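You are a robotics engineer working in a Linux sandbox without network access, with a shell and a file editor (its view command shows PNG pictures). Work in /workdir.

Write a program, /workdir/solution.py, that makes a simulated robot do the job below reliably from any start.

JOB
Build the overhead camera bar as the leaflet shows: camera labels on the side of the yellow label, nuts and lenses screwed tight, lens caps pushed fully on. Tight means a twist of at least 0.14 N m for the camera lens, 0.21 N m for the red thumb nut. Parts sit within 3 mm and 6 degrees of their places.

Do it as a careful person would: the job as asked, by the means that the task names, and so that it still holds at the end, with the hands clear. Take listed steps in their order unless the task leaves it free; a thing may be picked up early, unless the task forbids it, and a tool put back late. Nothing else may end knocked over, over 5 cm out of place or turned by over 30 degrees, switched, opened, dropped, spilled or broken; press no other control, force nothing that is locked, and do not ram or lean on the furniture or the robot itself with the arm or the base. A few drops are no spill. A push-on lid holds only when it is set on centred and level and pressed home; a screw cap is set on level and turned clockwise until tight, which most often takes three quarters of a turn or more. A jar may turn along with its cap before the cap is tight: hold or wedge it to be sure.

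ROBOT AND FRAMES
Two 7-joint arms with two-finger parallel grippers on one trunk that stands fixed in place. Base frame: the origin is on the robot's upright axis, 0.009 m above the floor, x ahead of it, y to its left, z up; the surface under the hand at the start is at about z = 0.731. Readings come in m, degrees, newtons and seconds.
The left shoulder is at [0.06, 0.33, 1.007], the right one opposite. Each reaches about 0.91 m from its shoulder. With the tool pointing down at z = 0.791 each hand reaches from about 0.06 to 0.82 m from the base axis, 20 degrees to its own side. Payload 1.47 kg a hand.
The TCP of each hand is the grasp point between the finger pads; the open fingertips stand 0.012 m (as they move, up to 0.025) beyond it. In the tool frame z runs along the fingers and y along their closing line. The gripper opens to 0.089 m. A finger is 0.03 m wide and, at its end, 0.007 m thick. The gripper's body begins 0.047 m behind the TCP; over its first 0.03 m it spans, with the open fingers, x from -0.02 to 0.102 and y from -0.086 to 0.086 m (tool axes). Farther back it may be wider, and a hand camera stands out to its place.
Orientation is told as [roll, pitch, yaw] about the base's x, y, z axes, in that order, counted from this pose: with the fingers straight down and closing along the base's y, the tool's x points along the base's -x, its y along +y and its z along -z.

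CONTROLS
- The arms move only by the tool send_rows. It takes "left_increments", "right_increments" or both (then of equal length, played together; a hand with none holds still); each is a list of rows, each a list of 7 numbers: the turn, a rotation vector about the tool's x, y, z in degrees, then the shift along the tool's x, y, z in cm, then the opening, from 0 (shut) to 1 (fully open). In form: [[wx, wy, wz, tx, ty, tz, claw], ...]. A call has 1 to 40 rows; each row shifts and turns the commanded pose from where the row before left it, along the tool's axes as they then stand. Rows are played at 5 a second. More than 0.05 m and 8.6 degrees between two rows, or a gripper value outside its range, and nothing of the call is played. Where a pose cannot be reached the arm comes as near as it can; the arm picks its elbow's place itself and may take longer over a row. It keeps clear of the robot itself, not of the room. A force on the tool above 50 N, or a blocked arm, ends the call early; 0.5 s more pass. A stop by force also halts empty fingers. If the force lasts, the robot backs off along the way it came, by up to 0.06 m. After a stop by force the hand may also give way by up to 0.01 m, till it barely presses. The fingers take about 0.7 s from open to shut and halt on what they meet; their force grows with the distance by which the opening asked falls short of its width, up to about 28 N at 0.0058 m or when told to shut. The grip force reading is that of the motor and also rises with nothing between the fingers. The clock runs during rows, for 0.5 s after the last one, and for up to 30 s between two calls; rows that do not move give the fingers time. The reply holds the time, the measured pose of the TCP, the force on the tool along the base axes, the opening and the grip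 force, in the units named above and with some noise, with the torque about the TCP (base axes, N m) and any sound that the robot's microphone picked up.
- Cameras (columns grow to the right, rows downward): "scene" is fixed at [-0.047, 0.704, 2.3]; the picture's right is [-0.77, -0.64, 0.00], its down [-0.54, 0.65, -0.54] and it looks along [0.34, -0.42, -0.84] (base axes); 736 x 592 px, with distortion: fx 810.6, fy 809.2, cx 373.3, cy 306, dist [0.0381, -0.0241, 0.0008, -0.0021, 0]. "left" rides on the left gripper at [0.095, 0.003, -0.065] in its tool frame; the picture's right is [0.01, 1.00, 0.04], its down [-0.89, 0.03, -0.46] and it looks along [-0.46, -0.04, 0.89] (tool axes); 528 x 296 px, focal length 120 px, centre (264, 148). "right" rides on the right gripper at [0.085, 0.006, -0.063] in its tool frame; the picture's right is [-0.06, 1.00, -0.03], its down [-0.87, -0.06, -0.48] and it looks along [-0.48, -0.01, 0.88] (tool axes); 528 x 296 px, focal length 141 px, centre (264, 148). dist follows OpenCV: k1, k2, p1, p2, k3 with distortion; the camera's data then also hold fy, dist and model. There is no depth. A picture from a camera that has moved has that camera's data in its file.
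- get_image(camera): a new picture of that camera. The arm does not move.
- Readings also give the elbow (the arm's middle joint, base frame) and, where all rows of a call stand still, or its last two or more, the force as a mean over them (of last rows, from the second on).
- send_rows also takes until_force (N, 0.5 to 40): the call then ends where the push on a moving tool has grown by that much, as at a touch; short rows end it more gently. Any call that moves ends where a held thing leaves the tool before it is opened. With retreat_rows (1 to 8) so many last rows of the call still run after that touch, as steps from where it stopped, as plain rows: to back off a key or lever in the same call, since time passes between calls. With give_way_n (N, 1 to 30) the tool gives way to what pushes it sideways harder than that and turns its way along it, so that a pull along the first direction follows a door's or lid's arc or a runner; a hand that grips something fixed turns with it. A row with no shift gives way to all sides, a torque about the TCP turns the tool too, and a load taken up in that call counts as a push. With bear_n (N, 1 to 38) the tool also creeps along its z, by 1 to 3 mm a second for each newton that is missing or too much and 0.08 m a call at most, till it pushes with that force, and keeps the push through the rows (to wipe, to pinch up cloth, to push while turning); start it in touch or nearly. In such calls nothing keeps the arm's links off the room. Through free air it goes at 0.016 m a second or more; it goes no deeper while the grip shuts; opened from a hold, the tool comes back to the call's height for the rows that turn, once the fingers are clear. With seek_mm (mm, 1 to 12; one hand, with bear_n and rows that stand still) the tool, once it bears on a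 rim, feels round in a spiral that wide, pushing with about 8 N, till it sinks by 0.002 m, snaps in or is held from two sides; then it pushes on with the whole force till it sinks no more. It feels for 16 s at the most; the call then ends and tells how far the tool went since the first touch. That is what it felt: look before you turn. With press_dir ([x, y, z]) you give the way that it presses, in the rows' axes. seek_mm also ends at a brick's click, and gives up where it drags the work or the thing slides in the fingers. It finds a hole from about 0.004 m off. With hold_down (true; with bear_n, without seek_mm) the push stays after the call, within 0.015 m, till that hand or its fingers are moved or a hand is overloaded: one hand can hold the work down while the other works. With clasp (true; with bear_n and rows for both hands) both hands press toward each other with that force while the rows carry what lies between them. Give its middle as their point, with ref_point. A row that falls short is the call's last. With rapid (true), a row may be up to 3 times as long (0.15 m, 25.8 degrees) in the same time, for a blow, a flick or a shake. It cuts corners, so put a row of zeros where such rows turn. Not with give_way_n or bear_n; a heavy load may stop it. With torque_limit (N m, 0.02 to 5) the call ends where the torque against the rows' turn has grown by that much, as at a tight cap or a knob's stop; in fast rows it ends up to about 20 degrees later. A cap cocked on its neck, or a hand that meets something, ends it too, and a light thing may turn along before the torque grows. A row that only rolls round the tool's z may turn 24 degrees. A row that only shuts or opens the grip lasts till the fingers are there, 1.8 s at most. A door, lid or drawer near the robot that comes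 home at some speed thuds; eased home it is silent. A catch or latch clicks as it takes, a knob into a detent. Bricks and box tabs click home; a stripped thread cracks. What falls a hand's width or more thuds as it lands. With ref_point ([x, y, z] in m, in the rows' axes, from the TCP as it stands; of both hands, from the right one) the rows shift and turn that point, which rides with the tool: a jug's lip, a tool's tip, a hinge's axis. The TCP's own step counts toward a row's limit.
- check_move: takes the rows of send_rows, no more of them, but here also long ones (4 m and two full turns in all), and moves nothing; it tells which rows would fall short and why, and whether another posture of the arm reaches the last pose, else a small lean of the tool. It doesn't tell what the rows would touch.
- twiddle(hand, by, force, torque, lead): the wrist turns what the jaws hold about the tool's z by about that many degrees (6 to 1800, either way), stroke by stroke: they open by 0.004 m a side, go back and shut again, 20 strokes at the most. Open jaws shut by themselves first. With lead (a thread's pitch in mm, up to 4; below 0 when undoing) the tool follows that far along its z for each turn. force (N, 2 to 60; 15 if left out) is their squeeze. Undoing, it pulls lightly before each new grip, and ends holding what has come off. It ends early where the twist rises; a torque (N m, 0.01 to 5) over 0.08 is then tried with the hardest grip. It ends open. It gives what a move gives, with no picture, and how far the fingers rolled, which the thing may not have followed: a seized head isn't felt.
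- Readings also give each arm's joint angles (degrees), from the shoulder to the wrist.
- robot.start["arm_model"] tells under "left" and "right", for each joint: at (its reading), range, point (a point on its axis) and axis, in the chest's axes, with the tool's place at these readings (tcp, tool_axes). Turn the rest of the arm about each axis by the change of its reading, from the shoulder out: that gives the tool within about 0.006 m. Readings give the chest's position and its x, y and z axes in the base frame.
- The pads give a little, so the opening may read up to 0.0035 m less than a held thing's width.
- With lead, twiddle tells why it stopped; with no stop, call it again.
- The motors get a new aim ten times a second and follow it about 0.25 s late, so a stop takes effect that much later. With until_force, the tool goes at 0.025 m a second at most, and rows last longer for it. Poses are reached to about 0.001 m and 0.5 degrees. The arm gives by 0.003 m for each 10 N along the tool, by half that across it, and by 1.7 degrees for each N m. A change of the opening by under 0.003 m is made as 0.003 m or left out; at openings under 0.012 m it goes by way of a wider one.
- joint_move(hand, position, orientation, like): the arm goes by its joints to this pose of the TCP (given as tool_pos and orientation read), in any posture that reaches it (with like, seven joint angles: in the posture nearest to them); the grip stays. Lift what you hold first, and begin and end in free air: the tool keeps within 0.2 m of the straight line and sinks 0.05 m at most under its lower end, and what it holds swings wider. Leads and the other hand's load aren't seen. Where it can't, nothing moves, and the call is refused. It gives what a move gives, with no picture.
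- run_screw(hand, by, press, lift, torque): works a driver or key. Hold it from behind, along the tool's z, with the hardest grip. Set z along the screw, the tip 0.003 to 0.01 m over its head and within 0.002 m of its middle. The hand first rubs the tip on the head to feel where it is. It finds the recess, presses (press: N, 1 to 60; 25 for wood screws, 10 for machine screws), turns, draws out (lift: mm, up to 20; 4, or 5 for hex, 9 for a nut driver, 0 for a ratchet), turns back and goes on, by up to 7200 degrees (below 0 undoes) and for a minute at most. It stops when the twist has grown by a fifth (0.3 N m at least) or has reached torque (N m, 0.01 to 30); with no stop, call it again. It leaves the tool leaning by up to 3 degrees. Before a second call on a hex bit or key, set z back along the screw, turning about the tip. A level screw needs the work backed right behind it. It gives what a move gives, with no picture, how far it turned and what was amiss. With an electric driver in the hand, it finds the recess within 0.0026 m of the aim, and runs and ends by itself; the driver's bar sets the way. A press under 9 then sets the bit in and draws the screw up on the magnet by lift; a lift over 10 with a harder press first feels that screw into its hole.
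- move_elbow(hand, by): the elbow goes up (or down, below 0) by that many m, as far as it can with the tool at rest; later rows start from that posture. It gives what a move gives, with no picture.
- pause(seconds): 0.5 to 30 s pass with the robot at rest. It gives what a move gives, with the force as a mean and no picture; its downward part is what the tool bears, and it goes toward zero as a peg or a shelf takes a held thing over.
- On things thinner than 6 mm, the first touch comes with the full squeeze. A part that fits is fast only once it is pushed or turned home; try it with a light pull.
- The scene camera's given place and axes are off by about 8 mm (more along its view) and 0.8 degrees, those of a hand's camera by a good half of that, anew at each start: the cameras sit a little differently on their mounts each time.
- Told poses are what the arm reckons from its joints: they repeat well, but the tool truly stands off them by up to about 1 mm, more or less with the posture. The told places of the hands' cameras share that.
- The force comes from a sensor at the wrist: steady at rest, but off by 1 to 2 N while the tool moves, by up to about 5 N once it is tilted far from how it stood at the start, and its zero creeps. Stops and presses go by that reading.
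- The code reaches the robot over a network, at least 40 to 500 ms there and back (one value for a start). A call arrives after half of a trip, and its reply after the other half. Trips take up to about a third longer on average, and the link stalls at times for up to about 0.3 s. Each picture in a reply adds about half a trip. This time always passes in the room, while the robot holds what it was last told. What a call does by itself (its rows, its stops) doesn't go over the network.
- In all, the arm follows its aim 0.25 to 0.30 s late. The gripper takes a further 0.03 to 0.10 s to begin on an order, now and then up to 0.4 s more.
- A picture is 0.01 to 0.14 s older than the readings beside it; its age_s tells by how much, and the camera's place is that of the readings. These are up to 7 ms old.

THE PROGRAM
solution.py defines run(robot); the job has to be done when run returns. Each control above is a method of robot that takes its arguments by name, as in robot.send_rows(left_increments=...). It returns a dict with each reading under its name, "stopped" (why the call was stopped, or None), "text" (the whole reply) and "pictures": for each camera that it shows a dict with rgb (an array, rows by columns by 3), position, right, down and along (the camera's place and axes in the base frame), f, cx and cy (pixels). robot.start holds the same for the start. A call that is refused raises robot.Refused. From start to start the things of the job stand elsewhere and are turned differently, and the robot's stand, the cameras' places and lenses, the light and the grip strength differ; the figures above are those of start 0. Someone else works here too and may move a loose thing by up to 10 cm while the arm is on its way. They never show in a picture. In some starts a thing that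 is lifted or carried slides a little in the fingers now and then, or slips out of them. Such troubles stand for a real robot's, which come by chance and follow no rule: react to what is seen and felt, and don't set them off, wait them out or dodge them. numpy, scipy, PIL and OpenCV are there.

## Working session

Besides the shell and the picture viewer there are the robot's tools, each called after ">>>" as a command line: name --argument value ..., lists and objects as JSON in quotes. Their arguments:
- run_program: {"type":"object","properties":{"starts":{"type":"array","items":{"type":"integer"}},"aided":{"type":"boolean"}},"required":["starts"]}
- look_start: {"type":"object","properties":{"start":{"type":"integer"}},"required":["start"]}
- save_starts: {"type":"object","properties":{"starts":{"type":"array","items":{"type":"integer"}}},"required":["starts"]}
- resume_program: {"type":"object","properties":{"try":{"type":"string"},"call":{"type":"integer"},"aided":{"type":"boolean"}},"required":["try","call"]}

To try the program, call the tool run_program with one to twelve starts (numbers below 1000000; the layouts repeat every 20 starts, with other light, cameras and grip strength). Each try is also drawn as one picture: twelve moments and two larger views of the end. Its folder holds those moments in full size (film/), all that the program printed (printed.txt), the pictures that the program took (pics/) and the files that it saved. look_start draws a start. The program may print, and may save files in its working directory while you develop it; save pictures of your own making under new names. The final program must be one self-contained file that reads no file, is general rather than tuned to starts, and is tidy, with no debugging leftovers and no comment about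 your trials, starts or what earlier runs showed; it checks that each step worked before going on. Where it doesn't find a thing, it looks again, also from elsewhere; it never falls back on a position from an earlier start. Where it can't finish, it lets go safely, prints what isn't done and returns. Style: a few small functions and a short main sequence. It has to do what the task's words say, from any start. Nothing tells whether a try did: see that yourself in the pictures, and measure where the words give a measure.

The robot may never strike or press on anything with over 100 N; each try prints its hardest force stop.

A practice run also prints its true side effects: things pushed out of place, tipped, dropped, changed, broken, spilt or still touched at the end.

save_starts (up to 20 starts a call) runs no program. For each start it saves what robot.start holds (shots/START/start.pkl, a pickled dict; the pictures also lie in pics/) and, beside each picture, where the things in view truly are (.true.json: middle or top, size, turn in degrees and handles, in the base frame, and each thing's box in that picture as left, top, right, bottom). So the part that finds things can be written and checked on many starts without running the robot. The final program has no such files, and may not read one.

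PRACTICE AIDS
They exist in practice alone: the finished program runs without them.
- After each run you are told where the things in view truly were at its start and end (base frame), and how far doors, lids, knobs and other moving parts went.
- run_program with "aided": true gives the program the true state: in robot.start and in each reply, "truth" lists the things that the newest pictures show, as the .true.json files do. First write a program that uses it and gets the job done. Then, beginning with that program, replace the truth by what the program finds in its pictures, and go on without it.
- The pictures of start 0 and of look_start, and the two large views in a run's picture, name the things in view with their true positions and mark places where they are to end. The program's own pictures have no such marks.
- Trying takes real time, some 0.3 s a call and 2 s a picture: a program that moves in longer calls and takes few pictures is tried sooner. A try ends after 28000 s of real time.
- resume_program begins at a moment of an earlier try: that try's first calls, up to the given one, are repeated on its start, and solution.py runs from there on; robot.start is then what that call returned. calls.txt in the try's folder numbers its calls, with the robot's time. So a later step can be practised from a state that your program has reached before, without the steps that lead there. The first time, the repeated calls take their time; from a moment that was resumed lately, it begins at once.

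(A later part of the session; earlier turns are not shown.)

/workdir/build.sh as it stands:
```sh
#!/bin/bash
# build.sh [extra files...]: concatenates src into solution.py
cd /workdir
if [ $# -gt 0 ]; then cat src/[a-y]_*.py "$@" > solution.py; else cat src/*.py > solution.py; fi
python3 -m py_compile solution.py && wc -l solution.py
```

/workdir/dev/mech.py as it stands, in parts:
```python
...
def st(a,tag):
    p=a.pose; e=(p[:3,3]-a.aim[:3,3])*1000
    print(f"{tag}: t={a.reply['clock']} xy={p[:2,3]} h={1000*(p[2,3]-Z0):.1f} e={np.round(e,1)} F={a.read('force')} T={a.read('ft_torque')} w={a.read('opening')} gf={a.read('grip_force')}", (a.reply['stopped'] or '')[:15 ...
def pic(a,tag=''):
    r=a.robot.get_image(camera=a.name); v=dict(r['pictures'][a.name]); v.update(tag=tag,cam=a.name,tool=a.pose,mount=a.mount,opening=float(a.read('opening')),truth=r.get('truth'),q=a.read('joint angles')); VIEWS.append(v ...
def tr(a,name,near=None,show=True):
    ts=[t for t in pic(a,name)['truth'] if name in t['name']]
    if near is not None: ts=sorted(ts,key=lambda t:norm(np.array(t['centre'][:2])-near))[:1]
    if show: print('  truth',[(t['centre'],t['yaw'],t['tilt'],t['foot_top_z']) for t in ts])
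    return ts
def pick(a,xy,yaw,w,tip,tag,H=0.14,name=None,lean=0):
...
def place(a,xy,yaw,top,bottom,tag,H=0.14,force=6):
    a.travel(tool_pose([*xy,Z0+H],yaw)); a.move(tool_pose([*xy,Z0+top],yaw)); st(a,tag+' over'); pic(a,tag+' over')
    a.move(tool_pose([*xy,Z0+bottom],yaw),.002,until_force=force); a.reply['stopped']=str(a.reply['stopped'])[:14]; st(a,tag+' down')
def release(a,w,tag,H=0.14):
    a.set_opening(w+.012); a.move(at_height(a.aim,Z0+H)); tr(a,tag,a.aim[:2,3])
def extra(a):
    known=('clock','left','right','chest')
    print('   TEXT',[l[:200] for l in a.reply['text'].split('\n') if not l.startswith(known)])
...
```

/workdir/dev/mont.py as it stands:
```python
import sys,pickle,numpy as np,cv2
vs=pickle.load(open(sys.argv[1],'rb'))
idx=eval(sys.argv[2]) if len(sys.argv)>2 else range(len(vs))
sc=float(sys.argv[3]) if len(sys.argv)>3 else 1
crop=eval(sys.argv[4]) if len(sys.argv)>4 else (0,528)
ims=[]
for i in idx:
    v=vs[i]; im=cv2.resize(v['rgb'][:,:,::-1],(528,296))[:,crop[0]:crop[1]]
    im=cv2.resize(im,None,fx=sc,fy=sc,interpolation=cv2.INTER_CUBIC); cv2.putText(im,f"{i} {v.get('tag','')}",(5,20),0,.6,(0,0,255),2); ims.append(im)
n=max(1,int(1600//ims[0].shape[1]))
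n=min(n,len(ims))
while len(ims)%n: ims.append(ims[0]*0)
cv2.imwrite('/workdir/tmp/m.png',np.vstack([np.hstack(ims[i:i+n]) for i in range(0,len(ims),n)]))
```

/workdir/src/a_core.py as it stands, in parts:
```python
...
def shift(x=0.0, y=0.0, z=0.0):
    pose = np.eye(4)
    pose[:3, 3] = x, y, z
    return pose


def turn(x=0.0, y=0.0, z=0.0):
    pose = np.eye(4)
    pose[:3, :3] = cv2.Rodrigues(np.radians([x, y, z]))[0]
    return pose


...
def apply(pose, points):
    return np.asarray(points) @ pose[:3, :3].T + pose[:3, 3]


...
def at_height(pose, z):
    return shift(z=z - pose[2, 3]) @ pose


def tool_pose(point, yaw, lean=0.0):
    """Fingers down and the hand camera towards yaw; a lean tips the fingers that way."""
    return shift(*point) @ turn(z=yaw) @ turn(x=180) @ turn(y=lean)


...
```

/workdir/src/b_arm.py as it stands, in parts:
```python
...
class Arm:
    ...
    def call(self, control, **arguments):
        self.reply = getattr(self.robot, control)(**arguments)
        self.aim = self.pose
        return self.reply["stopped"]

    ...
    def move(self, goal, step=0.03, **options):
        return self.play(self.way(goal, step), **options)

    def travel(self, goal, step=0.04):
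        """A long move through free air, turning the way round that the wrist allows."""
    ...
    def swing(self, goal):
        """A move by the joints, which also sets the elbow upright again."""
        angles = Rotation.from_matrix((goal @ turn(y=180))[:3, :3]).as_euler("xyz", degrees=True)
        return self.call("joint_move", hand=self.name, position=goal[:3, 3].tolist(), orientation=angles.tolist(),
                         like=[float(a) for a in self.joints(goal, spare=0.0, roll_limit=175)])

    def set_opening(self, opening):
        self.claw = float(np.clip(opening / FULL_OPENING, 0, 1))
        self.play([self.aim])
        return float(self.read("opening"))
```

>>> resume_program --try "014_start21" --call 164 --aided true

```text
start 21: the program ran to its end; ended at 383 s after 17 calls; force stops 0; side effects: none; picture: runs/015_start21/film.png
truly, at the start (base frame, m): camera bar middle [0.463, 0.063, 0.779], turned 90.0 degrees; clamp plate middle [0.729, 0.068, 0.758], turned 94.0 degrees; blue camera middle [0.44, 0.324, 0.766], turned 168.0 degrees; ring light middle [0.648, 0.073, 0.751], turned 110.0 degrees; orange lens cap middle [0.758, -0.179, 0.75], turned 61.0 degrees; blue camera middle [0.507, 0.277, 0.766], turned -117.0 degrees; ring light middle [0.774, 0.131, 0.751], turned 94.0 degrees; orange lens cap middle [0.55, -0.268, 0.75], turned -147.0 degrees; blue camera middle [0.606, 0.134, 0.766], turned 108.0 degrees; ring light middle [0.602, -0.457, 0.751], turned -33.0 degrees; orange lens cap middle [0.654, -0.03, 0.75], turned -118.0 degrees; bar spacer middle [0.654, 0.297, 0.759], turned -53.0 degrees; bar spacer middle [0.583, 0.187, 0.759], turned -65.0 degrees; camera lens middle [0.588, 0.342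, 0.76], turned 108.0 degrees; camera lens middle [0.67, 0.408, 0.76], turned -50.0 degrees; camera lens middle [0.547, 0.401, 0.76], turned -14.0 degrees
truly, at the end (base frame, m): camera bar middle [0.463, 0.062, 0.779], turned 90.0 degrees; clamp plate middle [0.463, 0.062, 0.795], turned 90.0 degrees; blue camera middle [0.463, -0.058, 0.779], turned 90.0 degrees; ring light middle [0.648, 0.073, 0.751], turned 110.0 degrees; orange lens cap middle [0.758, -0.179, 0.75], turned 61.0 degrees; blue camera middle [0.463, 0.063, 0.779], turned 90.0 degrees; ring light middle [0.774, 0.131, 0.751], turned 94.0 degrees; orange lens cap middle [0.55, -0.268, 0.75], turned -147.0 degrees; blue camera middle [0.464, 0.182, 0.779], turned 90.0 degrees; ring light middle [0.602, -0.457, 0.751], turned -33.0 degrees; orange lens cap middle [0.654, -0.03, 0.75], turned -118.0 degrees; camera lens middle [0.588, 0.342, 0.76], turned 108.0 degrees; camera lens middle [0.67, 0.408, 0.76], turned -50.0 degrees; camera lens middle [0.547, 0.401, 0.76], turned -14.0 degrees; red thumb nut middle [0.709, -0.257, 0.753], turned -132.0 degrees; red thumb nut middle [0.463, 0.002, 0.806], turned 146.0 degrees
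tw: t=369.1 xy=[0.4625 0.0028] h=83.0 e=[0. 0. 0.] F=[ 0.   0.3 -0.2] T=[-0.04  0.    0.  ] w=0.0384 gf=0.0 the twist at the wrist rose to the torque asked for 
   TEXT ['fingers rolled: 222.0', 'strokes: 4', 'stopped: the twist at the wrist rose to the torque asked for']
  truth [([0.463, 0.062, 0.779], 90.0, 0, [0.745, 0.813])]
shut: t=370.3 xy=[0.4625 0.0028] h=83.1 e=[0.  0.  0.1] F=[ 0.5  0.5 -0.2] T=[ 0.02  0.06 -0.01] w=0.0251 gf=28.4  
turn -171.0: t=371.6 xy=[0.4624 0.0027] h=83.0 e=[-0.1 -0.1  0. ] F=[ 0.2  0.  -0.1] T=[0.09 0.04 0.25] w=0.0251 gf=28.1  
turn -173.2: t=372.8 xy=[0.4624 0.0027] h=83.0 e=[-0.1 -0.1  0. ] F=[ 0.2 -0.3 -0.3] T=[0.16 0.01 0.19] w=0.0257 gf=27.8  
turn -175.1: t=374.0 xy=[0.4624 0.0027] h=83.0 e=[-0.1 -0.1  0. ] F=[ 0.3  0.2 -0.2] T=[0.02 0.06 0.27] w=0.0257 gf=28.5  
turn -177.3: t=375.3 xy=[0.4622 0.0028] h=83.0 e=[-0.3  0.   0. ] F=[ 0.   0.1 -0.1] T=[0.07 0.04 0.19] w=0.0257 gf=28.4  
turn -179.0: t=376.5 xy=[0.4622 0.0028] h=83.0 e=[-0.3  0.   0. ] F=[ 0.3  0.2 -0.2] T=[0.02 0.08 0.23] w=0.0257 gf=28.0  
turn 178.6: t=377.9 xy=[0.4622 0.0028] h=82.9 e=[-0.3  0.  -0.1] F=[-0.5 -0.5  0.7] T=[-0.09  0.    0.15] w=0.026 gf=27.6  
turn 176.8: t=379.1 xy=[0.4622 0.0029] h=82.9 e=[-0.3  0.1 -0.1] F=[ 0.  -0.1  0.1] T=[0.11 0.04 0.11] w=0.026 gf=28.1  
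turn 174.5: t=380.4 xy=[0.4622 0.0029] h=82.9 e=[-0.3  0.1 -0.1] F=[-0.3  0.   0.2] T=[-0.07  0.    0.07] w=0.026 gf=28.0  
  truth [([0.463, 0.062, 0.779], 90.0, 0, [0.745, 0.813])]
open: t=381.5 xy=[0.4622 0.0029] h=82.9 e=[-0.3  0.1 -0.1] F=[ 0.2  0.3 -0.2] T=[-0.04  0.03  0.  ] w=0.0499 gf=0.0  
  truth [([0.709, -0.257, 0.753], -132.0, 0, [0.745, 0.761]), ([0.463, 0.002, 0.806], 146.0, 0, [0.798, 0.814])]
```

```bash
cd /workdir && tail -1 runs/015_start21/calls.txt; cat > dev/e9.py <<'E'
S=0.96; Z0=0.7445; BAR=np.array([0.4633,0.0625]); U=np.array([0,1.])
def run(robot):
    L,R=Arm(robot,'left'),Arm(robot,'right')
    R.travel(tool_pose([0.45,-0.35,0.95],0))
    c=np.array([0.588,0.342,Z0]); d=apply(turn(z=108),X); L.claw=.055/.089
    g=tool_pose(c-.012*d+.028*Z,108,60)
    L.swing(at_height(g,Z0+.13)); L.move(at_height(g,Z0+.07)); pic(L,'lens over'); L.move(g,.005,until_force=3); st(L,'down'); pic(L,'lens down'); L.set_opening(0); st(L,'grip')
    L.move(at_height(g,Z0+.13)); pic(L,'lens held')
    g=tool_pose([.52,.26,Z0+.13],108,-30); L.travel(g); tr(L,'camera lens',g[:2,3]); L.move(at_height(g,Z0+.045)); L.move(at_height(g,Z0+.025),.002,until_force=3); st(L,'set'); pic(L,'lens set')
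    L.set_opening(.05); L.move(at_height(g,Z0+.13)); t=tr(L,'camera lens',g[:2,3])[0]
    pick(L,np.array(t['centre'][:2]),0,.032*S,.018,'camera lens')
    place(L,BAR+U*.125*S,0,.043+.066,.08,'lens',force=3); tr(L,'camera lens',L.aim[:2,3])
    for i in range(5):
        L.call('twiddle',hand='left',by=360,force=15,torque=0.22,lead=0.8); st(L,'tw'); extra(L); tr(L,'camera lens',L.aim[:2,3])
        if L.reply['stopped']: break
    L.claw=.05/.089; L.move(at_height(L.aim,Z0+.16)); tr(L,'camera bar')
E
./build.sh dev/mech.py dev/e9.py; python3 dev/mock.py 21 2>&1 | grep -a -E "MOCK|Error"
```

```text
181 382.6 s get_image
508 solution.py
AttributeError: 'Robot' object has no attribute 'twiddle'
```

>>> resume_program --try "015_start21" --call 181 --aided true

```text
start 21: the program ran to its end; ended at 528 s after 42 calls; force stops 0; side effects: none; picture: runs/016_start21/film.png
truly, at the start (base frame, m): camera bar middle [0.463, 0.063, 0.779], turned 90.0 degrees; clamp plate middle [0.729, 0.068, 0.758], turned 94.0 degrees; blue camera middle [0.44, 0.324, 0.766], turned 168.0 degrees; ring light middle [0.648, 0.073, 0.751], turned 110.0 degrees; orange lens cap middle [0.758, -0.179, 0.75], turned 61.0 degrees; blue camera middle [0.507, 0.277, 0.766], turned -117.0 degrees; ring light middle [0.774, 0.131, 0.751], turned 94.0 degrees; orange lens cap middle [0.55, -0.268, 0.75], turned -147.0 degrees; blue camera middle [0.606, 0.134, 0.766], turned 108.0 degrees; ring light middle [0.602, -0.457, 0.751], turned -33.0 degrees; orange lens cap middle [0.654, -0.03, 0.75], turned -118.0 degrees; bar spacer middle [0.654, 0.297, 0.759], turned -53.0 degrees; bar spacer middle [0.583, 0.187, 0.759], turned -65.0 degrees; camera lens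 middle [0.588, 0.342, 0.76], turned 108.0 degrees; camera lens middle [0.67, 0.408, 0.76], turned -50.0 degrees; camera lens middle [0.547, 0.401, 0.76], turned -14.0 degrees
truly, at the end (base frame, m): camera bar middle [0.463, 0.062, 0.779], turned 90.0 degrees; clamp plate middle [0.463, 0.062, 0.795], turned 90.0 degrees; blue camera middle [0.463, -0.058, 0.779], turned 90.0 degrees; ring light middle [0.648, 0.073, 0.751], turned 110.0 degrees; orange lens cap middle [0.758, -0.179, 0.75], turned 61.0 degrees; blue camera middle [0.463, 0.063, 0.779], turned 90.0 degrees; ring light middle [0.774, 0.131, 0.751], turned 94.0 degrees; orange lens cap middle [0.55, -0.268, 0.75], turned -147.0 degrees; blue camera middle [0.463, 0.182, 0.779], turned 91.0 degrees; ring light middle [0.602, -0.457, 0.751], turned -33.0 degrees; orange lens cap middle [0.654, -0.03, 0.75], turned -118.0 degrees; camera lens middle [0.463, 0.182, 0.816], turned -20.0 degrees; camera lens middle [0.67, 0.408, 0.76], turned -50.0 degrees; camera lens middle [0.547, 0.401, 0.76], turned -14.0 degrees; red thumb nut middle [0.709, -0.257, 0.753], turned -132.0 degrees; red thumb nut middle [0.463, 0.002, 0.806], turned 147.0 degrees
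down: t=393.8 xy=[0.5914 0.3304] h=28.9 e=[-0.3 -0.2  0.9] F=[ 2.1  0.9 -2.9] T=[0.33 0.18 0.36] w=0.0542 gf=0.0  
grip: t=395.1 xy=[0.5913 0.3297] h=29.0 e=[-0.4 -0.9  1. ] F=[ 2.4  0.7 -2.9] T=[0.34 0.18 0.36] w=0.0307 gf=27.6  
  truth [([0.524, 0.247, 0.862], 108.0, 0, [0.843, 0.882])]
set: t=403.9 xy=[0.5193 0.259 ] h=33.3 e=[0. 0. 0.] F=[-1.2  0.3  1.4] T=[ 0.04 -0.12  0.06] w=0.0307 gf=28.0 stopped in row 10 (left hand): the force on the tool changed by as much as was asked; the commanded pose now lies on the row's line, as far along as t 
  truth [([0.523, 0.246, 0.764], 108.0, 0, [0.745, 0.783])]
camera lens grip: t=415.3 xy=[0.5231 0.2461] h=42.3 e=[ 0.1  0.1 -0.6] F=[-0.5 -0.1  0.1] T=[ 0.   -0.08 -0.01] w=0.0304 gf=28.0  
camera lens up: t=417.9 xy=[0.5229 0.2467] h=139.7 e=[-0.1  0.7 -0.3] F=[-0.6  0.2 -0.5] T=[-0.04 -0.1   0.  ] w=0.0304 gf=28.0  
lens over: t=420.5 xy=[0.4634 0.1819] h=108.6 e=[ 0.1 -0.6 -0.4] F=[-0.5  0.  -0.4] T=[-0.01 -0.09 -0.02] w=0.0304 gf=27.6  
lens down: t=422.8 xy=[0.4634 0.1823] h=96.9 e=[0. 0. 0.] F=[-0.5  0.2 -0.1] T=[-0.02 -0.11 -0.01] w=0.0304 gf=28.2 stopped in row 
  truth [([0.464, 0.182, 0.819], 107.0, 0, [0.799, 0.838])]
tw: t=451.8 xy=[0.4636 0.183 ] h=95.7 e=[0. 0. 0.] F=[-0.5 -0.1  0.1] T=[ 0.01 -0.1  -0.02] w=0.0453 gf=0.1  
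   TEXT ['fingers rolled: 360.0', 'strokes: 4']
  truth [([0.463, 0.182, 0.818], 108.0, 0, [0.799, 0.837])]
tw: t=481.2 xy=[0.4633 0.1835] h=95.0 e=[0. 0. 0.] F=[-0.4 -0.1  0. ] T=[ 0.01 -0.07  0.  ] w=0.0456 gf=0.0  
   TEXT ['fingers rolled: 360.0', 'strokes: 4']
  truth [([0.463, 0.182, 0.817], 108.0, 0, [0.798, 0.836])]
tw: t=510.5 xy=[0.4632 0.1835] h=94.5 e=[0. 0. 0.] F=[-0.6 -0.1  0. ] T=[ 0.   -0.11 -0.02] w=0.0456 gf=0.1  
   TEXT ['fingers rolled: 360.0', 'strokes: 4']
  truth [([0.463, 0.182, 0.816], 106.0, 0, [0.797, 0.835])]
tw: t=526.7 xy=[0.4633 0.1838] h=94.3 e=[0. 0. 0.] F=[-0.5 -0.1 -0.1] T=[-0.01 -0.09 -0.01] w=0.0465 gf=0.0 the twist at the wrist rose to the torque asked for 
   TEXT ['fingers rolled: 126.0', 'strokes: 3', 'stopped: the twist at the wrist rose to the torque asked for']
  truth [([0.463, 0.182, 0.816], -20.0, 0, [0.797, 0.835])]
  truth [([0.463, 0.062, 0.779], 90.0, 0, [0.745, 0.813])]
```

```bash
cd /workdir && tail -1 runs/016_start21/calls.txt; python3 dev/mont.py runs/016_start21/views.pkl "[0,1,2,4,6,7,8,9]" 2 "(164,364)"; cat > dev/e10.py <<'E'
S=0.96; Z0=0.7445; BAR=np.array([0.4633,0.0625]); U=np.array([0,1.])
def run(robot):
    L,R=Arm(robot,'left'),Arm(robot,'right')
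    pick(L,np.array([.648,.073]),0,.054*S,.003,'ring light')
    place(L,BAR+U*.125*S,0,.025+.096,.07,'ring',force=3); release(L,.054,'ring light',H=.15)
    pick(L,np.array([.654,-.03]),0,.038*S,.002,'cap',H=.15)
    place(L,BAR+U*.125*S,0,.027+.098,.1,'cap',force=3,H=.15); tr(L,'cap',L.aim[:2,3])
    for f in (5,5,5,5,5,5,5):
        L.move(shift(z=-.015)@L.aim,.001,until_force=f); L.reply['stopped']=str(L.reply['stopped'])[:14]; st(L,'press'); tr(L,'cap',L.aim[:2,3])
    release(L,.038,'cap',H=.16); tr(L,'camera bar')
E
./build.sh dev/mech.py dev/e10.py; python3 dev/mock.py 21 2>&1 | grep -a -E "MOCK|Error"
```

```text
223 528.1 s get_image
502 solution.py
```

View /workdir/tmp/m.png

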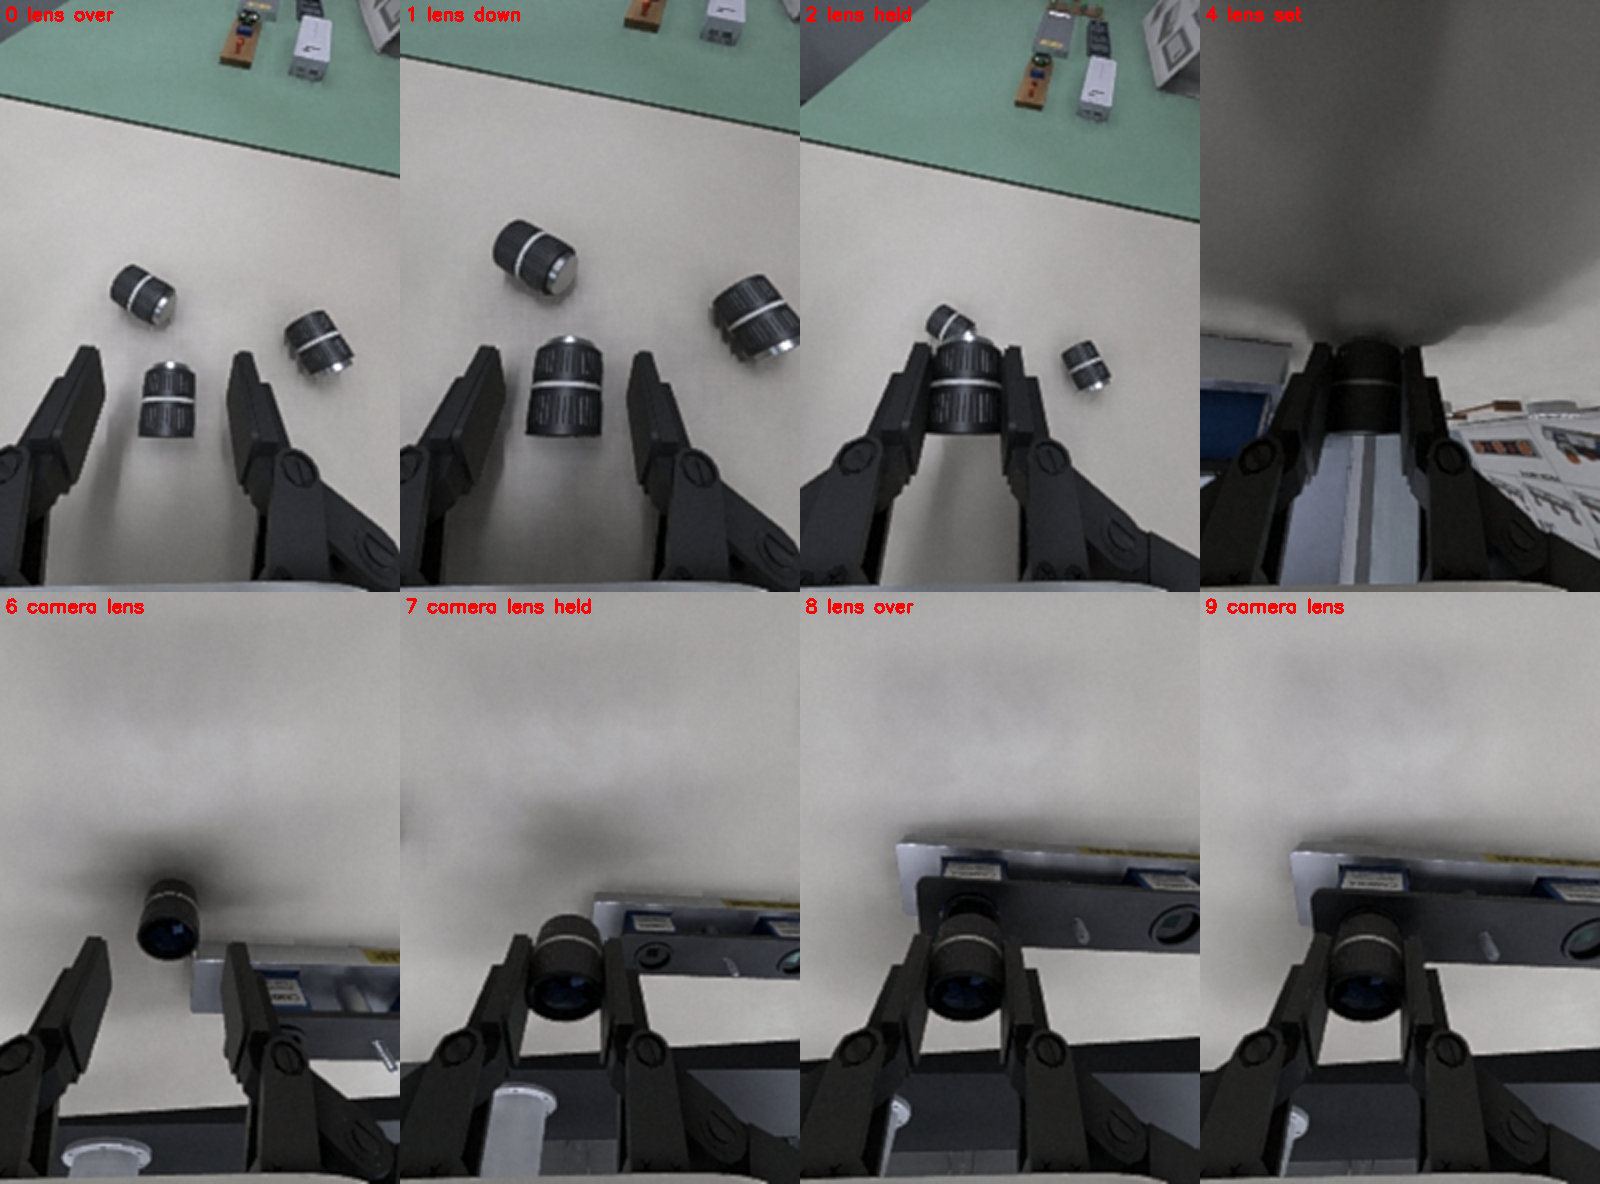

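>>> resume_program --try "016_start21" --call 223 --aided true

```text
start 21: the program ran to its end; ended at 580 s after 48 calls; force stops 0; side effects: none; picture: runs/017_start21/film.png
truly, at the start (base frame, m): camera bar middle [0.463, 0.063, 0.779], turned 90.0 degrees; clamp plate middle [0.729, 0.068, 0.758], turned 94.0 degrees; blue camera middle [0.44, 0.324, 0.766], turned 168.0 degrees; ring light middle [0.648, 0.073, 0.751], turned 110.0 degrees; orange lens cap middle [0.758, -0.179, 0.75], turned 61.0 degrees; blue camera middle [0.507, 0.277, 0.766], turned -117.0 degrees; ring light middle [0.774, 0.131, 0.751], turned 94.0 degrees; orange lens cap middle [0.55, -0.268, 0.75], turned -147.0 degrees; blue camera middle [0.606, 0.134, 0.766], turned 108.0 degrees; ring light middle [0.602, -0.457, 0.751], turned -33.0 degrees; orange lens cap middle [0.654, -0.03, 0.75], turned -118.0 degrees; bar spacer middle [0.654, 0.297, 0.759], turned -53.0 degrees; bar spacer middle [0.583, 0.187, 0.759], turned -65.0 degrees; camera lens middle [0.588, 0.342, 0.76], turned 108.0 degrees; camera lens middle [0.67, 0.408, 0.76], turned -50.0 degrees; camera lens middle [0.547, 0.401, 0.76], turned -14.0 degrees
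truly, at the end (base frame, m): camera bar middle [0.463, 0.062, 0.779], turned 90.0 degrees; clamp plate middle [0.463, 0.062, 0.795], turned 90.0 degrees; blue camera middle [0.463, -0.058, 0.779], turned 90.0 degrees; ring light middle [0.464, 0.182, 0.804], turned 118.0 degrees; orange lens cap middle [0.758, -0.179, 0.75], turned 61.0 degrees; blue camera middle [0.463, 0.063, 0.779], turned 90.0 degrees; ring light middle [0.774, 0.131, 0.751], turned 94.0 degrees; orange lens cap middle [0.55, -0.268, 0.75], turned -147.0 degrees; blue camera middle [0.463, 0.182, 0.779], turned 91.0 degrees; ring light middle [0.602, -0.457, 0.751], turned -33.0 degrees; orange lens cap middle [0.464, 0.182, 0.832], turned -118.0 degrees; camera lens middle [0.463, 0.182, 0.816], turned -20.0 degrees; camera lens middle [0.547, 0.401, 0.76], turned -14.0 degrees; red thumb nut middle [0.709, -0.257, 0.753], turned -132.0 degrees; red thumb nut middle [0.463, 0.002, 0.806], turned 147.0 degrees; plate rest middle [0.724, 0.063, 0.75], turned -81.0 degrees
=[-0.01 -0.08 -0.01] w=0.0515 gf=28.0  
ring light up: t=539.4 xy=[0.6476 0.0726] h=139.4 e=[-0.4 -0.4 -0.6] F=[-0.4 -0.2  0. ] T=[ 0.01 -0.08 -0.02] w=0.0515 gf=28.3  
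ring over: t=542.4 xy=[0.4629 0.1817] h=121.1 e=[-0.4 -0.8  0.1] F=[-0.5  0.  -0.2] T=[-0.01 -0.08 -0.01] w=0.0515 gf=27.9  
ring down: t=544.2 xy=[0.4627 0.1819] h=113.5 e=[0. 0. 0.] F=[-0.4  0.  -0.1] T=[ 0.02 -0.05 -0.01] w=0.0515 gf=27.8 stopped in row 
  truth [([0.464, 0.182, 0.804], 118.0, 0, [0.798, 0.811])]
cap grip: t=555.9 xy=[ 0.6536 -0.0307] h=28.7 e=[-0.4 -0.7  2.2] F=[-0.5 -0.1 -0.1] T=[ 0.   -0.09  0.  ] w=0.0363 gf=27.4  
cap up: t=558.8 xy=[ 0.6538 -0.0294] h=152.4 e=[-0.2  0.6  2.4] F=[-0.5 -0.1 -0.1] T=[ 0.   -0.1  -0.02] w=0.0363 gf=27.5  
cap over: t=562.0 xy=[0.4632 0.1829] h=125.6 e=[-0.1  0.4  0.6] F=[-0.5  0.2  0.2] T=[-0.04 -0.09 -0.02] w=0.0363 gf=27.7  
cap down: t=564.0 xy=[0.4634 0.1826] h=117.6 e=[0. 0. 0.] F=[-0.5 -0.2 -0.1] T=[ 0.01 -0.09 -0.01] w=0.0363 gf=27.6 stopped in row 
  truth [([0.464, 0.182, 0.839], -118.0, 2, [0.832, 0.846])]
press: t=565.9 xy=[0.4639 0.1825] h=116.7 e=[0. 0. 0.] F=[-0.2 -0.1  0. ] T=[ 0.   -0.05 -0.01] w=0.0363 gf=28.0 stopped in row 
  truth [([0.464, 0.182, 0.838], -118.0, 3, [0.831, 0.846])]
press: t=568.9 xy=[0.4632 0.1828] h=111.8 e=[0. 0. 0.] F=[-1.  -0.1  0.6] T=[ 0.02 -0.06 -0.01] w=0.0363 gf=28.0 stopped in row 
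  truth [([0.464, 0.182, 0.833], -118.0, 4, [0.826, 0.841])]
press: t=570.6 xy=[0.4633 0.1828] h=111.8 e=[0. 0. 0.] F=[-1.1 -0.1  0.5] T=[ 0.03 -0.08 -0.01] w=0.0363 gf=27.8 stopped in row 
  truth [([0.464, 0.182, 0.833], -118.0, 4, [0.826, 0.841])]
press: t=572.3 xy=[0.4633 0.1828] h=111.8 e=[0. 0. 0.] F=[-0.9  0.1  0.6] T=[ 0.   -0.05 -0.01] w=0.0363 gf=27.5 stopped in row 
  truth [([0.464, 0.182, 0.833], -118.0, 4, [0.826, 0.841])]
press: t=574.0 xy=[0.4634 0.1828] h=111.8 e=[0. 0. 0.] F=[-1.   0.1  0.6] T=[ 0.   -0.06 -0.01] w=0.0363 gf=27.6 stopped in row 
  truth [([0.464, 0.182, 0.833], -118.0, 3, [0.826, 0.84])]
press: t=575.7 xy=[0.4634 0.1828] h=111.8 e=[0. 0. 0.] F=[-1.   0.1  0.7] T=[ 0.01 -0.06 -0.02] w=0.0363 gf=28.4 stopped in row 
  truth [([0.464, 0.182, 0.833], -118.0, 3, [0.826, 0.84])]
press: t=577.4 xy=[0.4634 0.1827] h=111.8 e=[0. 0. 0.] F=[-1.  -0.1  0.6] T=[ 0.03 -0.07 -0.02] w=0.0363 gf=27.9 stopped in row 
  truth [([0.464, 0.182, 0.833], -118.0, 3, [0.826, 0.84])]
  truth [([0.464, 0.182, 0.832], -118.0, 0, [0.827, 0.838])]
  truth [([0.463, 0.062, 0.779], 90.0, 0, [0.745, 0.813])]
```

```bash
cd /workdir && tail -1 runs/017_start21/calls.txt; head -3 runs/017_start21/printed.txt; cat > dev/e11.py <<'E'
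S=0.96; Z0=0.7445; BAR=np.array([0.4633,0.0625]); U=np.array([0,1.])
def run(robot):
    L,R=Arm(robot,'left'),Arm(robot,'right')
    def s(t): L.reply['stopped']=str(L.reply['stopped'])[:8]; st(L,t)
    L.set_opening(0); L.move(at_height(L.aim,Z0+.127))
    L.move(shift(z=-.015)@L.aim,.0005,until_force=2); s('touch')
    z=L.aim.copy()
    for d in (2,4,6,8,10,12):
        L.move(shift(z=-d/1000)@z,.001); s('push%d'%d)
    extra(L)
    L.move(at_height(L.aim,Z0+.127)); L.move(shift(z=-.015)@L.aim,.0005,until_force=2); s('touch'); tr(L,'cap',L.aim[:2,3])
    L.move(at_height(L.aim,Z0+.13)); L.set_opening(.055); L.move(at_height(L.aim,Z0+.109),.003,until_force=3); L.set_opening(0); s('grip'); z=L.aim.copy()
    for d in (1,2,3,4,5,6,8,10):
        L.move(shift(z=d/1000)@z,.001); s('pull%d'%d)
    tr(L,'cap',L.aim[:2,3]); tr(L,'camera bar')
E
./build.sh dev/mech.py dev/e11.py;  python3 dev/mont.py runs/017_start21/views.pkl "[0,1,2,3,5,6,7,9]" 2 "(164,364)"
```

```text
271 579.8 s get_image
ring light grip: t=536.8 xy=[0.6474 0.0726] h=24.9 e=[-0.6 -0.4 -0.7] F=[-0.4 -0.1  0. ] T=[-0.01 -0.08 -0.01] w=0.0515 gf=28.0  
ring light up: t=539.4 xy=[0.6476 0.0726] h=139.4 e=[-0.4 -0.4 -0.6] F=[-0.4 -0.2  0. ] T=[ 0.01 -0.08 -0.02] w=0.0515 gf=28.3  
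ring over: t=542.4 xy=[0.4629 0.1817] h=121.1 e=[-0.4 -0.8  0.1] F=[-0.5  0.  -0.2] T=[-0.01 -0.08 -0.01] w=0.0515 gf=27.9  
507 solution.py
```

View /workdir/tmp/m.png

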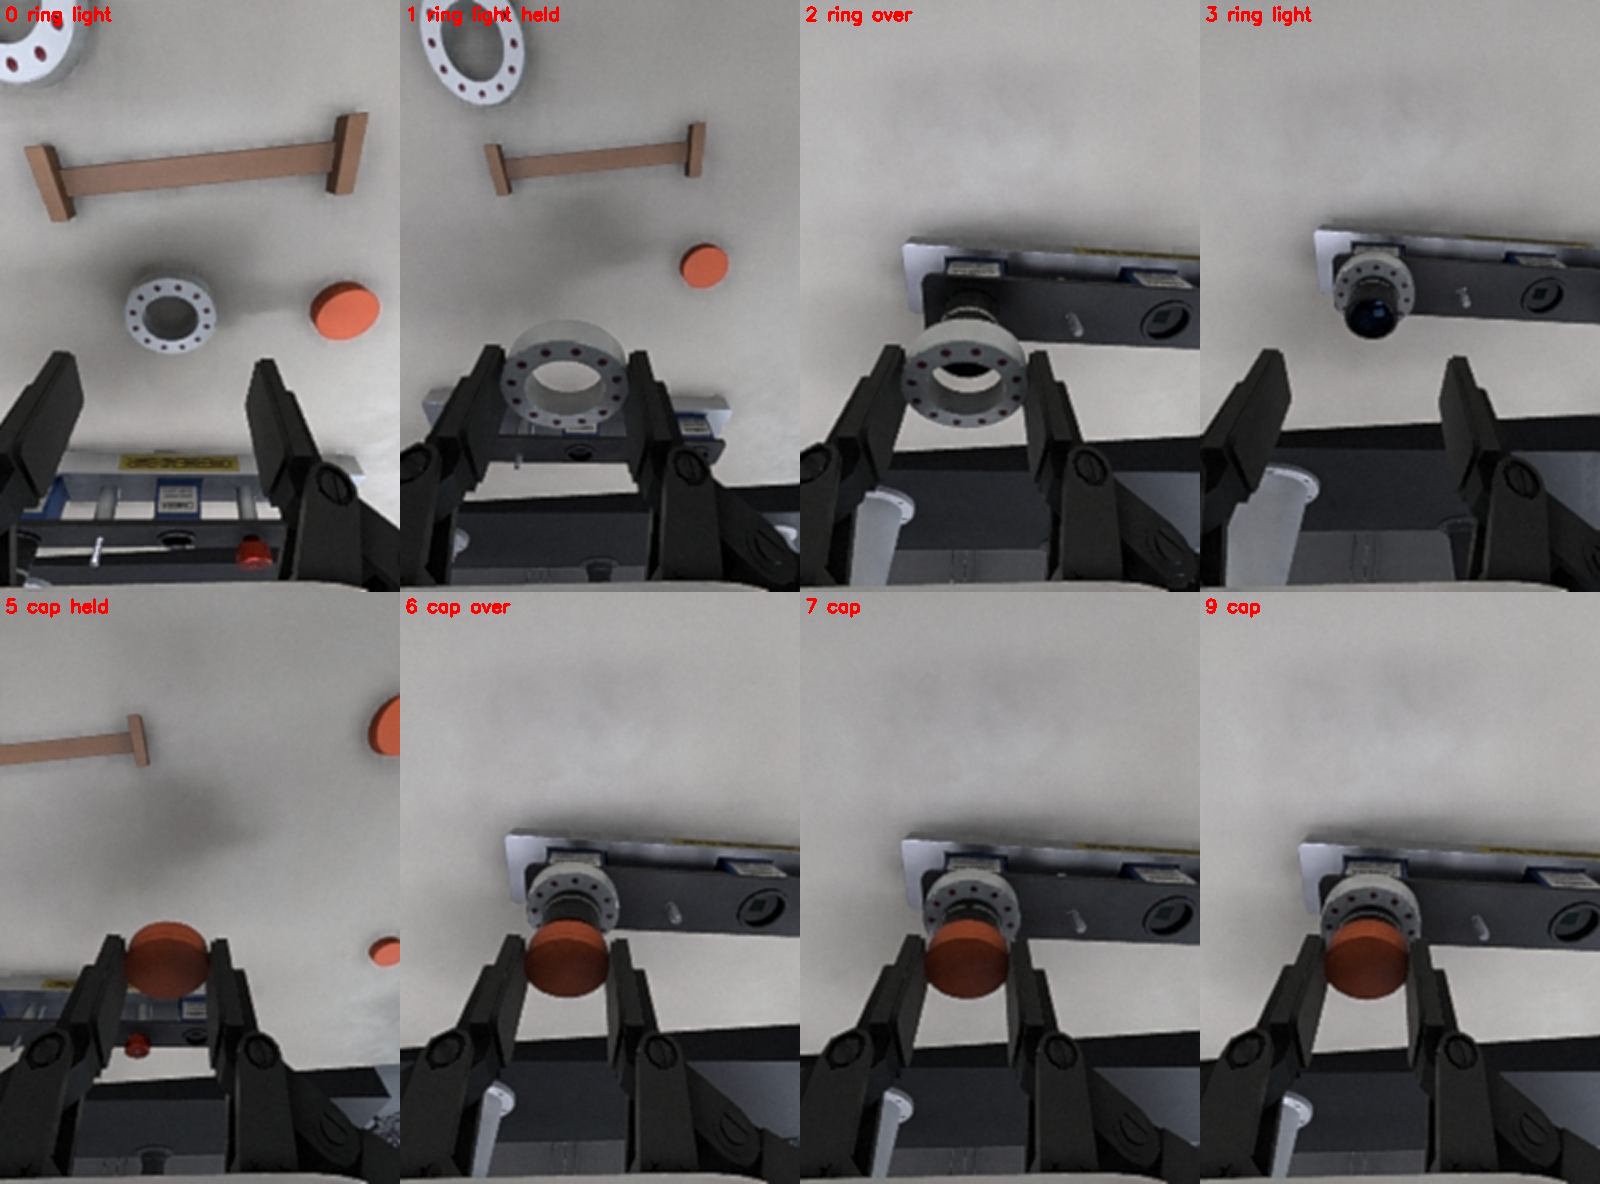

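>>> resume_program --try "017_start21" --call 271 --aided true

```text
start 21: the program ran to its end; ended at 616 s after 28 calls; force stops 1, the hardest at 52 N; side effects: rig cover2 is still touched; picture: runs/018_start21/film.png
truly, at the start (base frame, m): camera bar middle [0.463, 0.063, 0.779], turned 90.0 degrees; clamp plate middle [0.729, 0.068, 0.758], turned 94.0 degrees; blue camera middle [0.44, 0.324, 0.766], turned 168.0 degrees; ring light middle [0.648, 0.073, 0.751], turned 110.0 degrees; orange lens cap middle [0.758, -0.179, 0.75], turned 61.0 degrees; blue camera middle [0.507, 0.277, 0.766], turned -117.0 degrees; ring light middle [0.774, 0.131, 0.751], turned 94.0 degrees; orange lens cap middle [0.55, -0.268, 0.75], turned -147.0 degrees; blue camera middle [0.606, 0.134, 0.766], turned 108.0 degrees; ring light middle [0.602, -0.457, 0.751], turned -33.0 degrees; orange lens cap middle [0.654, -0.03, 0.75], turned -118.0 degrees; bar spacer middle [0.654, 0.297, 0.759], turned -53.0 degrees; bar spacer middle [0.583, 0.187, 0.759], turned -65.0 degrees; camera lens middle [0.588, 0.342, 0.76], turned 108.0 degrees; camera lens middle [0.67, 0.408, 0.76], turned -50.0 degrees; camera lens middle [0.547, 0.401, 0.76], turned -14.0 degrees
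truly, at the end (base frame, m): camera bar middle [0.463, 0.062, 0.779], turned 90.0 degrees; clamp plate middle [0.463, 0.062, 0.795], turned 90.0 degrees; blue camera middle [0.463, -0.058, 0.779], turned 90.0 degrees; ring light middle [0.464, 0.182, 0.804], turned 118.0 degrees; orange lens cap middle [0.758, -0.179, 0.75], turned 61.0 degrees; blue camera middle [0.463, 0.063, 0.779], turned 90.0 degrees; ring light middle [0.774, 0.131, 0.751], turned 94.0 degrees; orange lens cap middle [0.55, -0.268, 0.75], turned -147.0 degrees; blue camera middle [0.464, 0.182, 0.779], turned 90.0 degrees; ring light middle [0.602, -0.457, 0.751], turned -33.0 degrees; orange lens cap middle [0.463, 0.182, 0.842], turned -118.0 degrees; camera lens middle [0.464, 0.182, 0.816], turned -21.0 degrees; camera lens middle [0.547, 0.401, 0.76], turned -14.0 degrees; red thumb nut middle [0.709, -0.257, 0.753], turned -132.0 degrees; red thumb nut middle [0.463, 0.002, 0.806], turned 147.0 degrees; plate rest middle [0.724, 0.063, 0.75], turned -81.0 degrees
touch: t=587.1 xy=[0.4636 0.1825] h=117.9 e=[0. 0. 0.] F=[-0.5  0.1  0.4] T=[-0.03 -0.08 -0.01] w=0.0 gf=22.6 stopped  
push2: t=588.4 xy=[0.4638 0.1824] h=117.7 e=[ 0.2 -0.1  1.8] F=[-1.6  0.6  4.2] T=[-0.02 -0.02 -0.02] w=0.0 gf=21.9 None 
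push4: t=589.6 xy=[0.4639 0.1823] h=117.6 e=[0. 0. 0.] F=[-2.3  1.   7.6] T=[-0.01 -0.02 -0.03] w=0.0 gf=22.2 None 
push6: t=591.5 xy=[0.4643 0.182 ] h=117.7 e=[0. 0. 0.] F=[-6.3  2.4 17.6] T=[ 0.04  0.17 -0.04] w=0.0 gf=21.7 None 
push8: t=593.7 xy=[0.4643 0.182 ] h=117.5 e=[0. 0. 0.] F=[-9.9  4.4 32. ] T=[ 0.09  0.37 -0.07] w=0.0 gf=21.7 None 
push10: t=596.1 xy=[0.4654 0.1822] h=117.7 e=[0. 0. 0.] F=[-2.4  0.9  4.9] T=[-0.03  0.01 -0.01] w=0.0 gf=22.1 stopped  
push12: t=599.2 xy=[0.4654 0.1819] h=117.3 e=[0. 0. 0.] F=[-9.   3.5 26.1] T=[ 0.06  0.37 -0.04] w=0.0 gf=21.6 None 
   TEXT ['stops so far: 1, the hardest at 52 N']
touch: t=601.2 xy=[0.4643 0.1821] h=118.0 e=[0. 0. 0.] F=[0.  0.  1.3] T=[ 0.   -0.05 -0.01] w=0.0 gf=21.6 stopped  
  truth [([0.464, 0.182, 0.832], -118.0, 0, [0.827, 0.838])]
grip: t=607.4 xy=[0.4633 0.1825] h=109.4 e=[-1.   0.4  0.4] F=[-0.5  0.   0.1] T=[-0.03 -0.09 -0.01] w=0.036 gf=28.4 None 
pull1: t=608.4 xy=[0.4633 0.1825] h=109.4 e=[-1.   0.4 -0.6] F=[-0.5  0.   0.1] T=[-0.02 -0.09 -0.01] w=0.036 gf=27.9 None 
pull2: t=609.5 xy=[0.4633 0.1824] h=110.2 e=[-1.   0.3 -0.8] F=[-0.5  0.  -0.1] T=[-0.02 -0.1  -0.01] w=0.036 gf=28.0 None 
pull3: t=610.5 xy=[0.4633 0.1823] h=111.3 e=[-1.   0.2 -0.7] F=[-0.5  0.   0. ] T=[-0.02 -0.1  -0.02] w=0.036 gf=27.6 None 
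pull4: t=611.5 xy=[0.4633 0.1826] h=112.6 e=[-1.   0.5 -0.4] F=[-0.3 -0.1 -0.1] T=[ 0.   -0.07 -0.02] w=0.036 gf=27.3 None 
pull5: t=612.5 xy=[0.4632 0.1821] h=113.6 e=[-1.1  0.  -0.4] F=[-0.6 -0.2  0. ] T=[ 0.01 -0.11 -0.01] w=0.036 gf=28.1 None 
pull6: t=613.6 xy=[0.4634 0.1822] h=114.5 e=[-0.9  0.1 -0.5] F=[-0.4  0.   0.1] T=[-0.02 -0.09  0.  ] w=0.036 gf=28.0 None 
pull8: t=614.8 xy=[0.463  0.1824] h=117.3 e=[-1.3  0.3  0.3] F=[-0.5 -0.1 -0.2] T=[-0.01 -0.1  -0.01] w=0.036 gf=27.5 None 
pull10: t=616.0 xy=[0.4633 0.1823] h=119.1 e=[-1.   0.2  0.1] F=[-0.4  0.  -0.3] T=[-0.03 -0.08 -0.01] w=0.036 gf=28.1 None 
  truth [([0.463, 0.182, 0.842], -118.0, 0, [0.837, 0.848])]
  truth [([0.463, 0.062, 0.779], 90.0, 0, [0.745, 0.813])]
```

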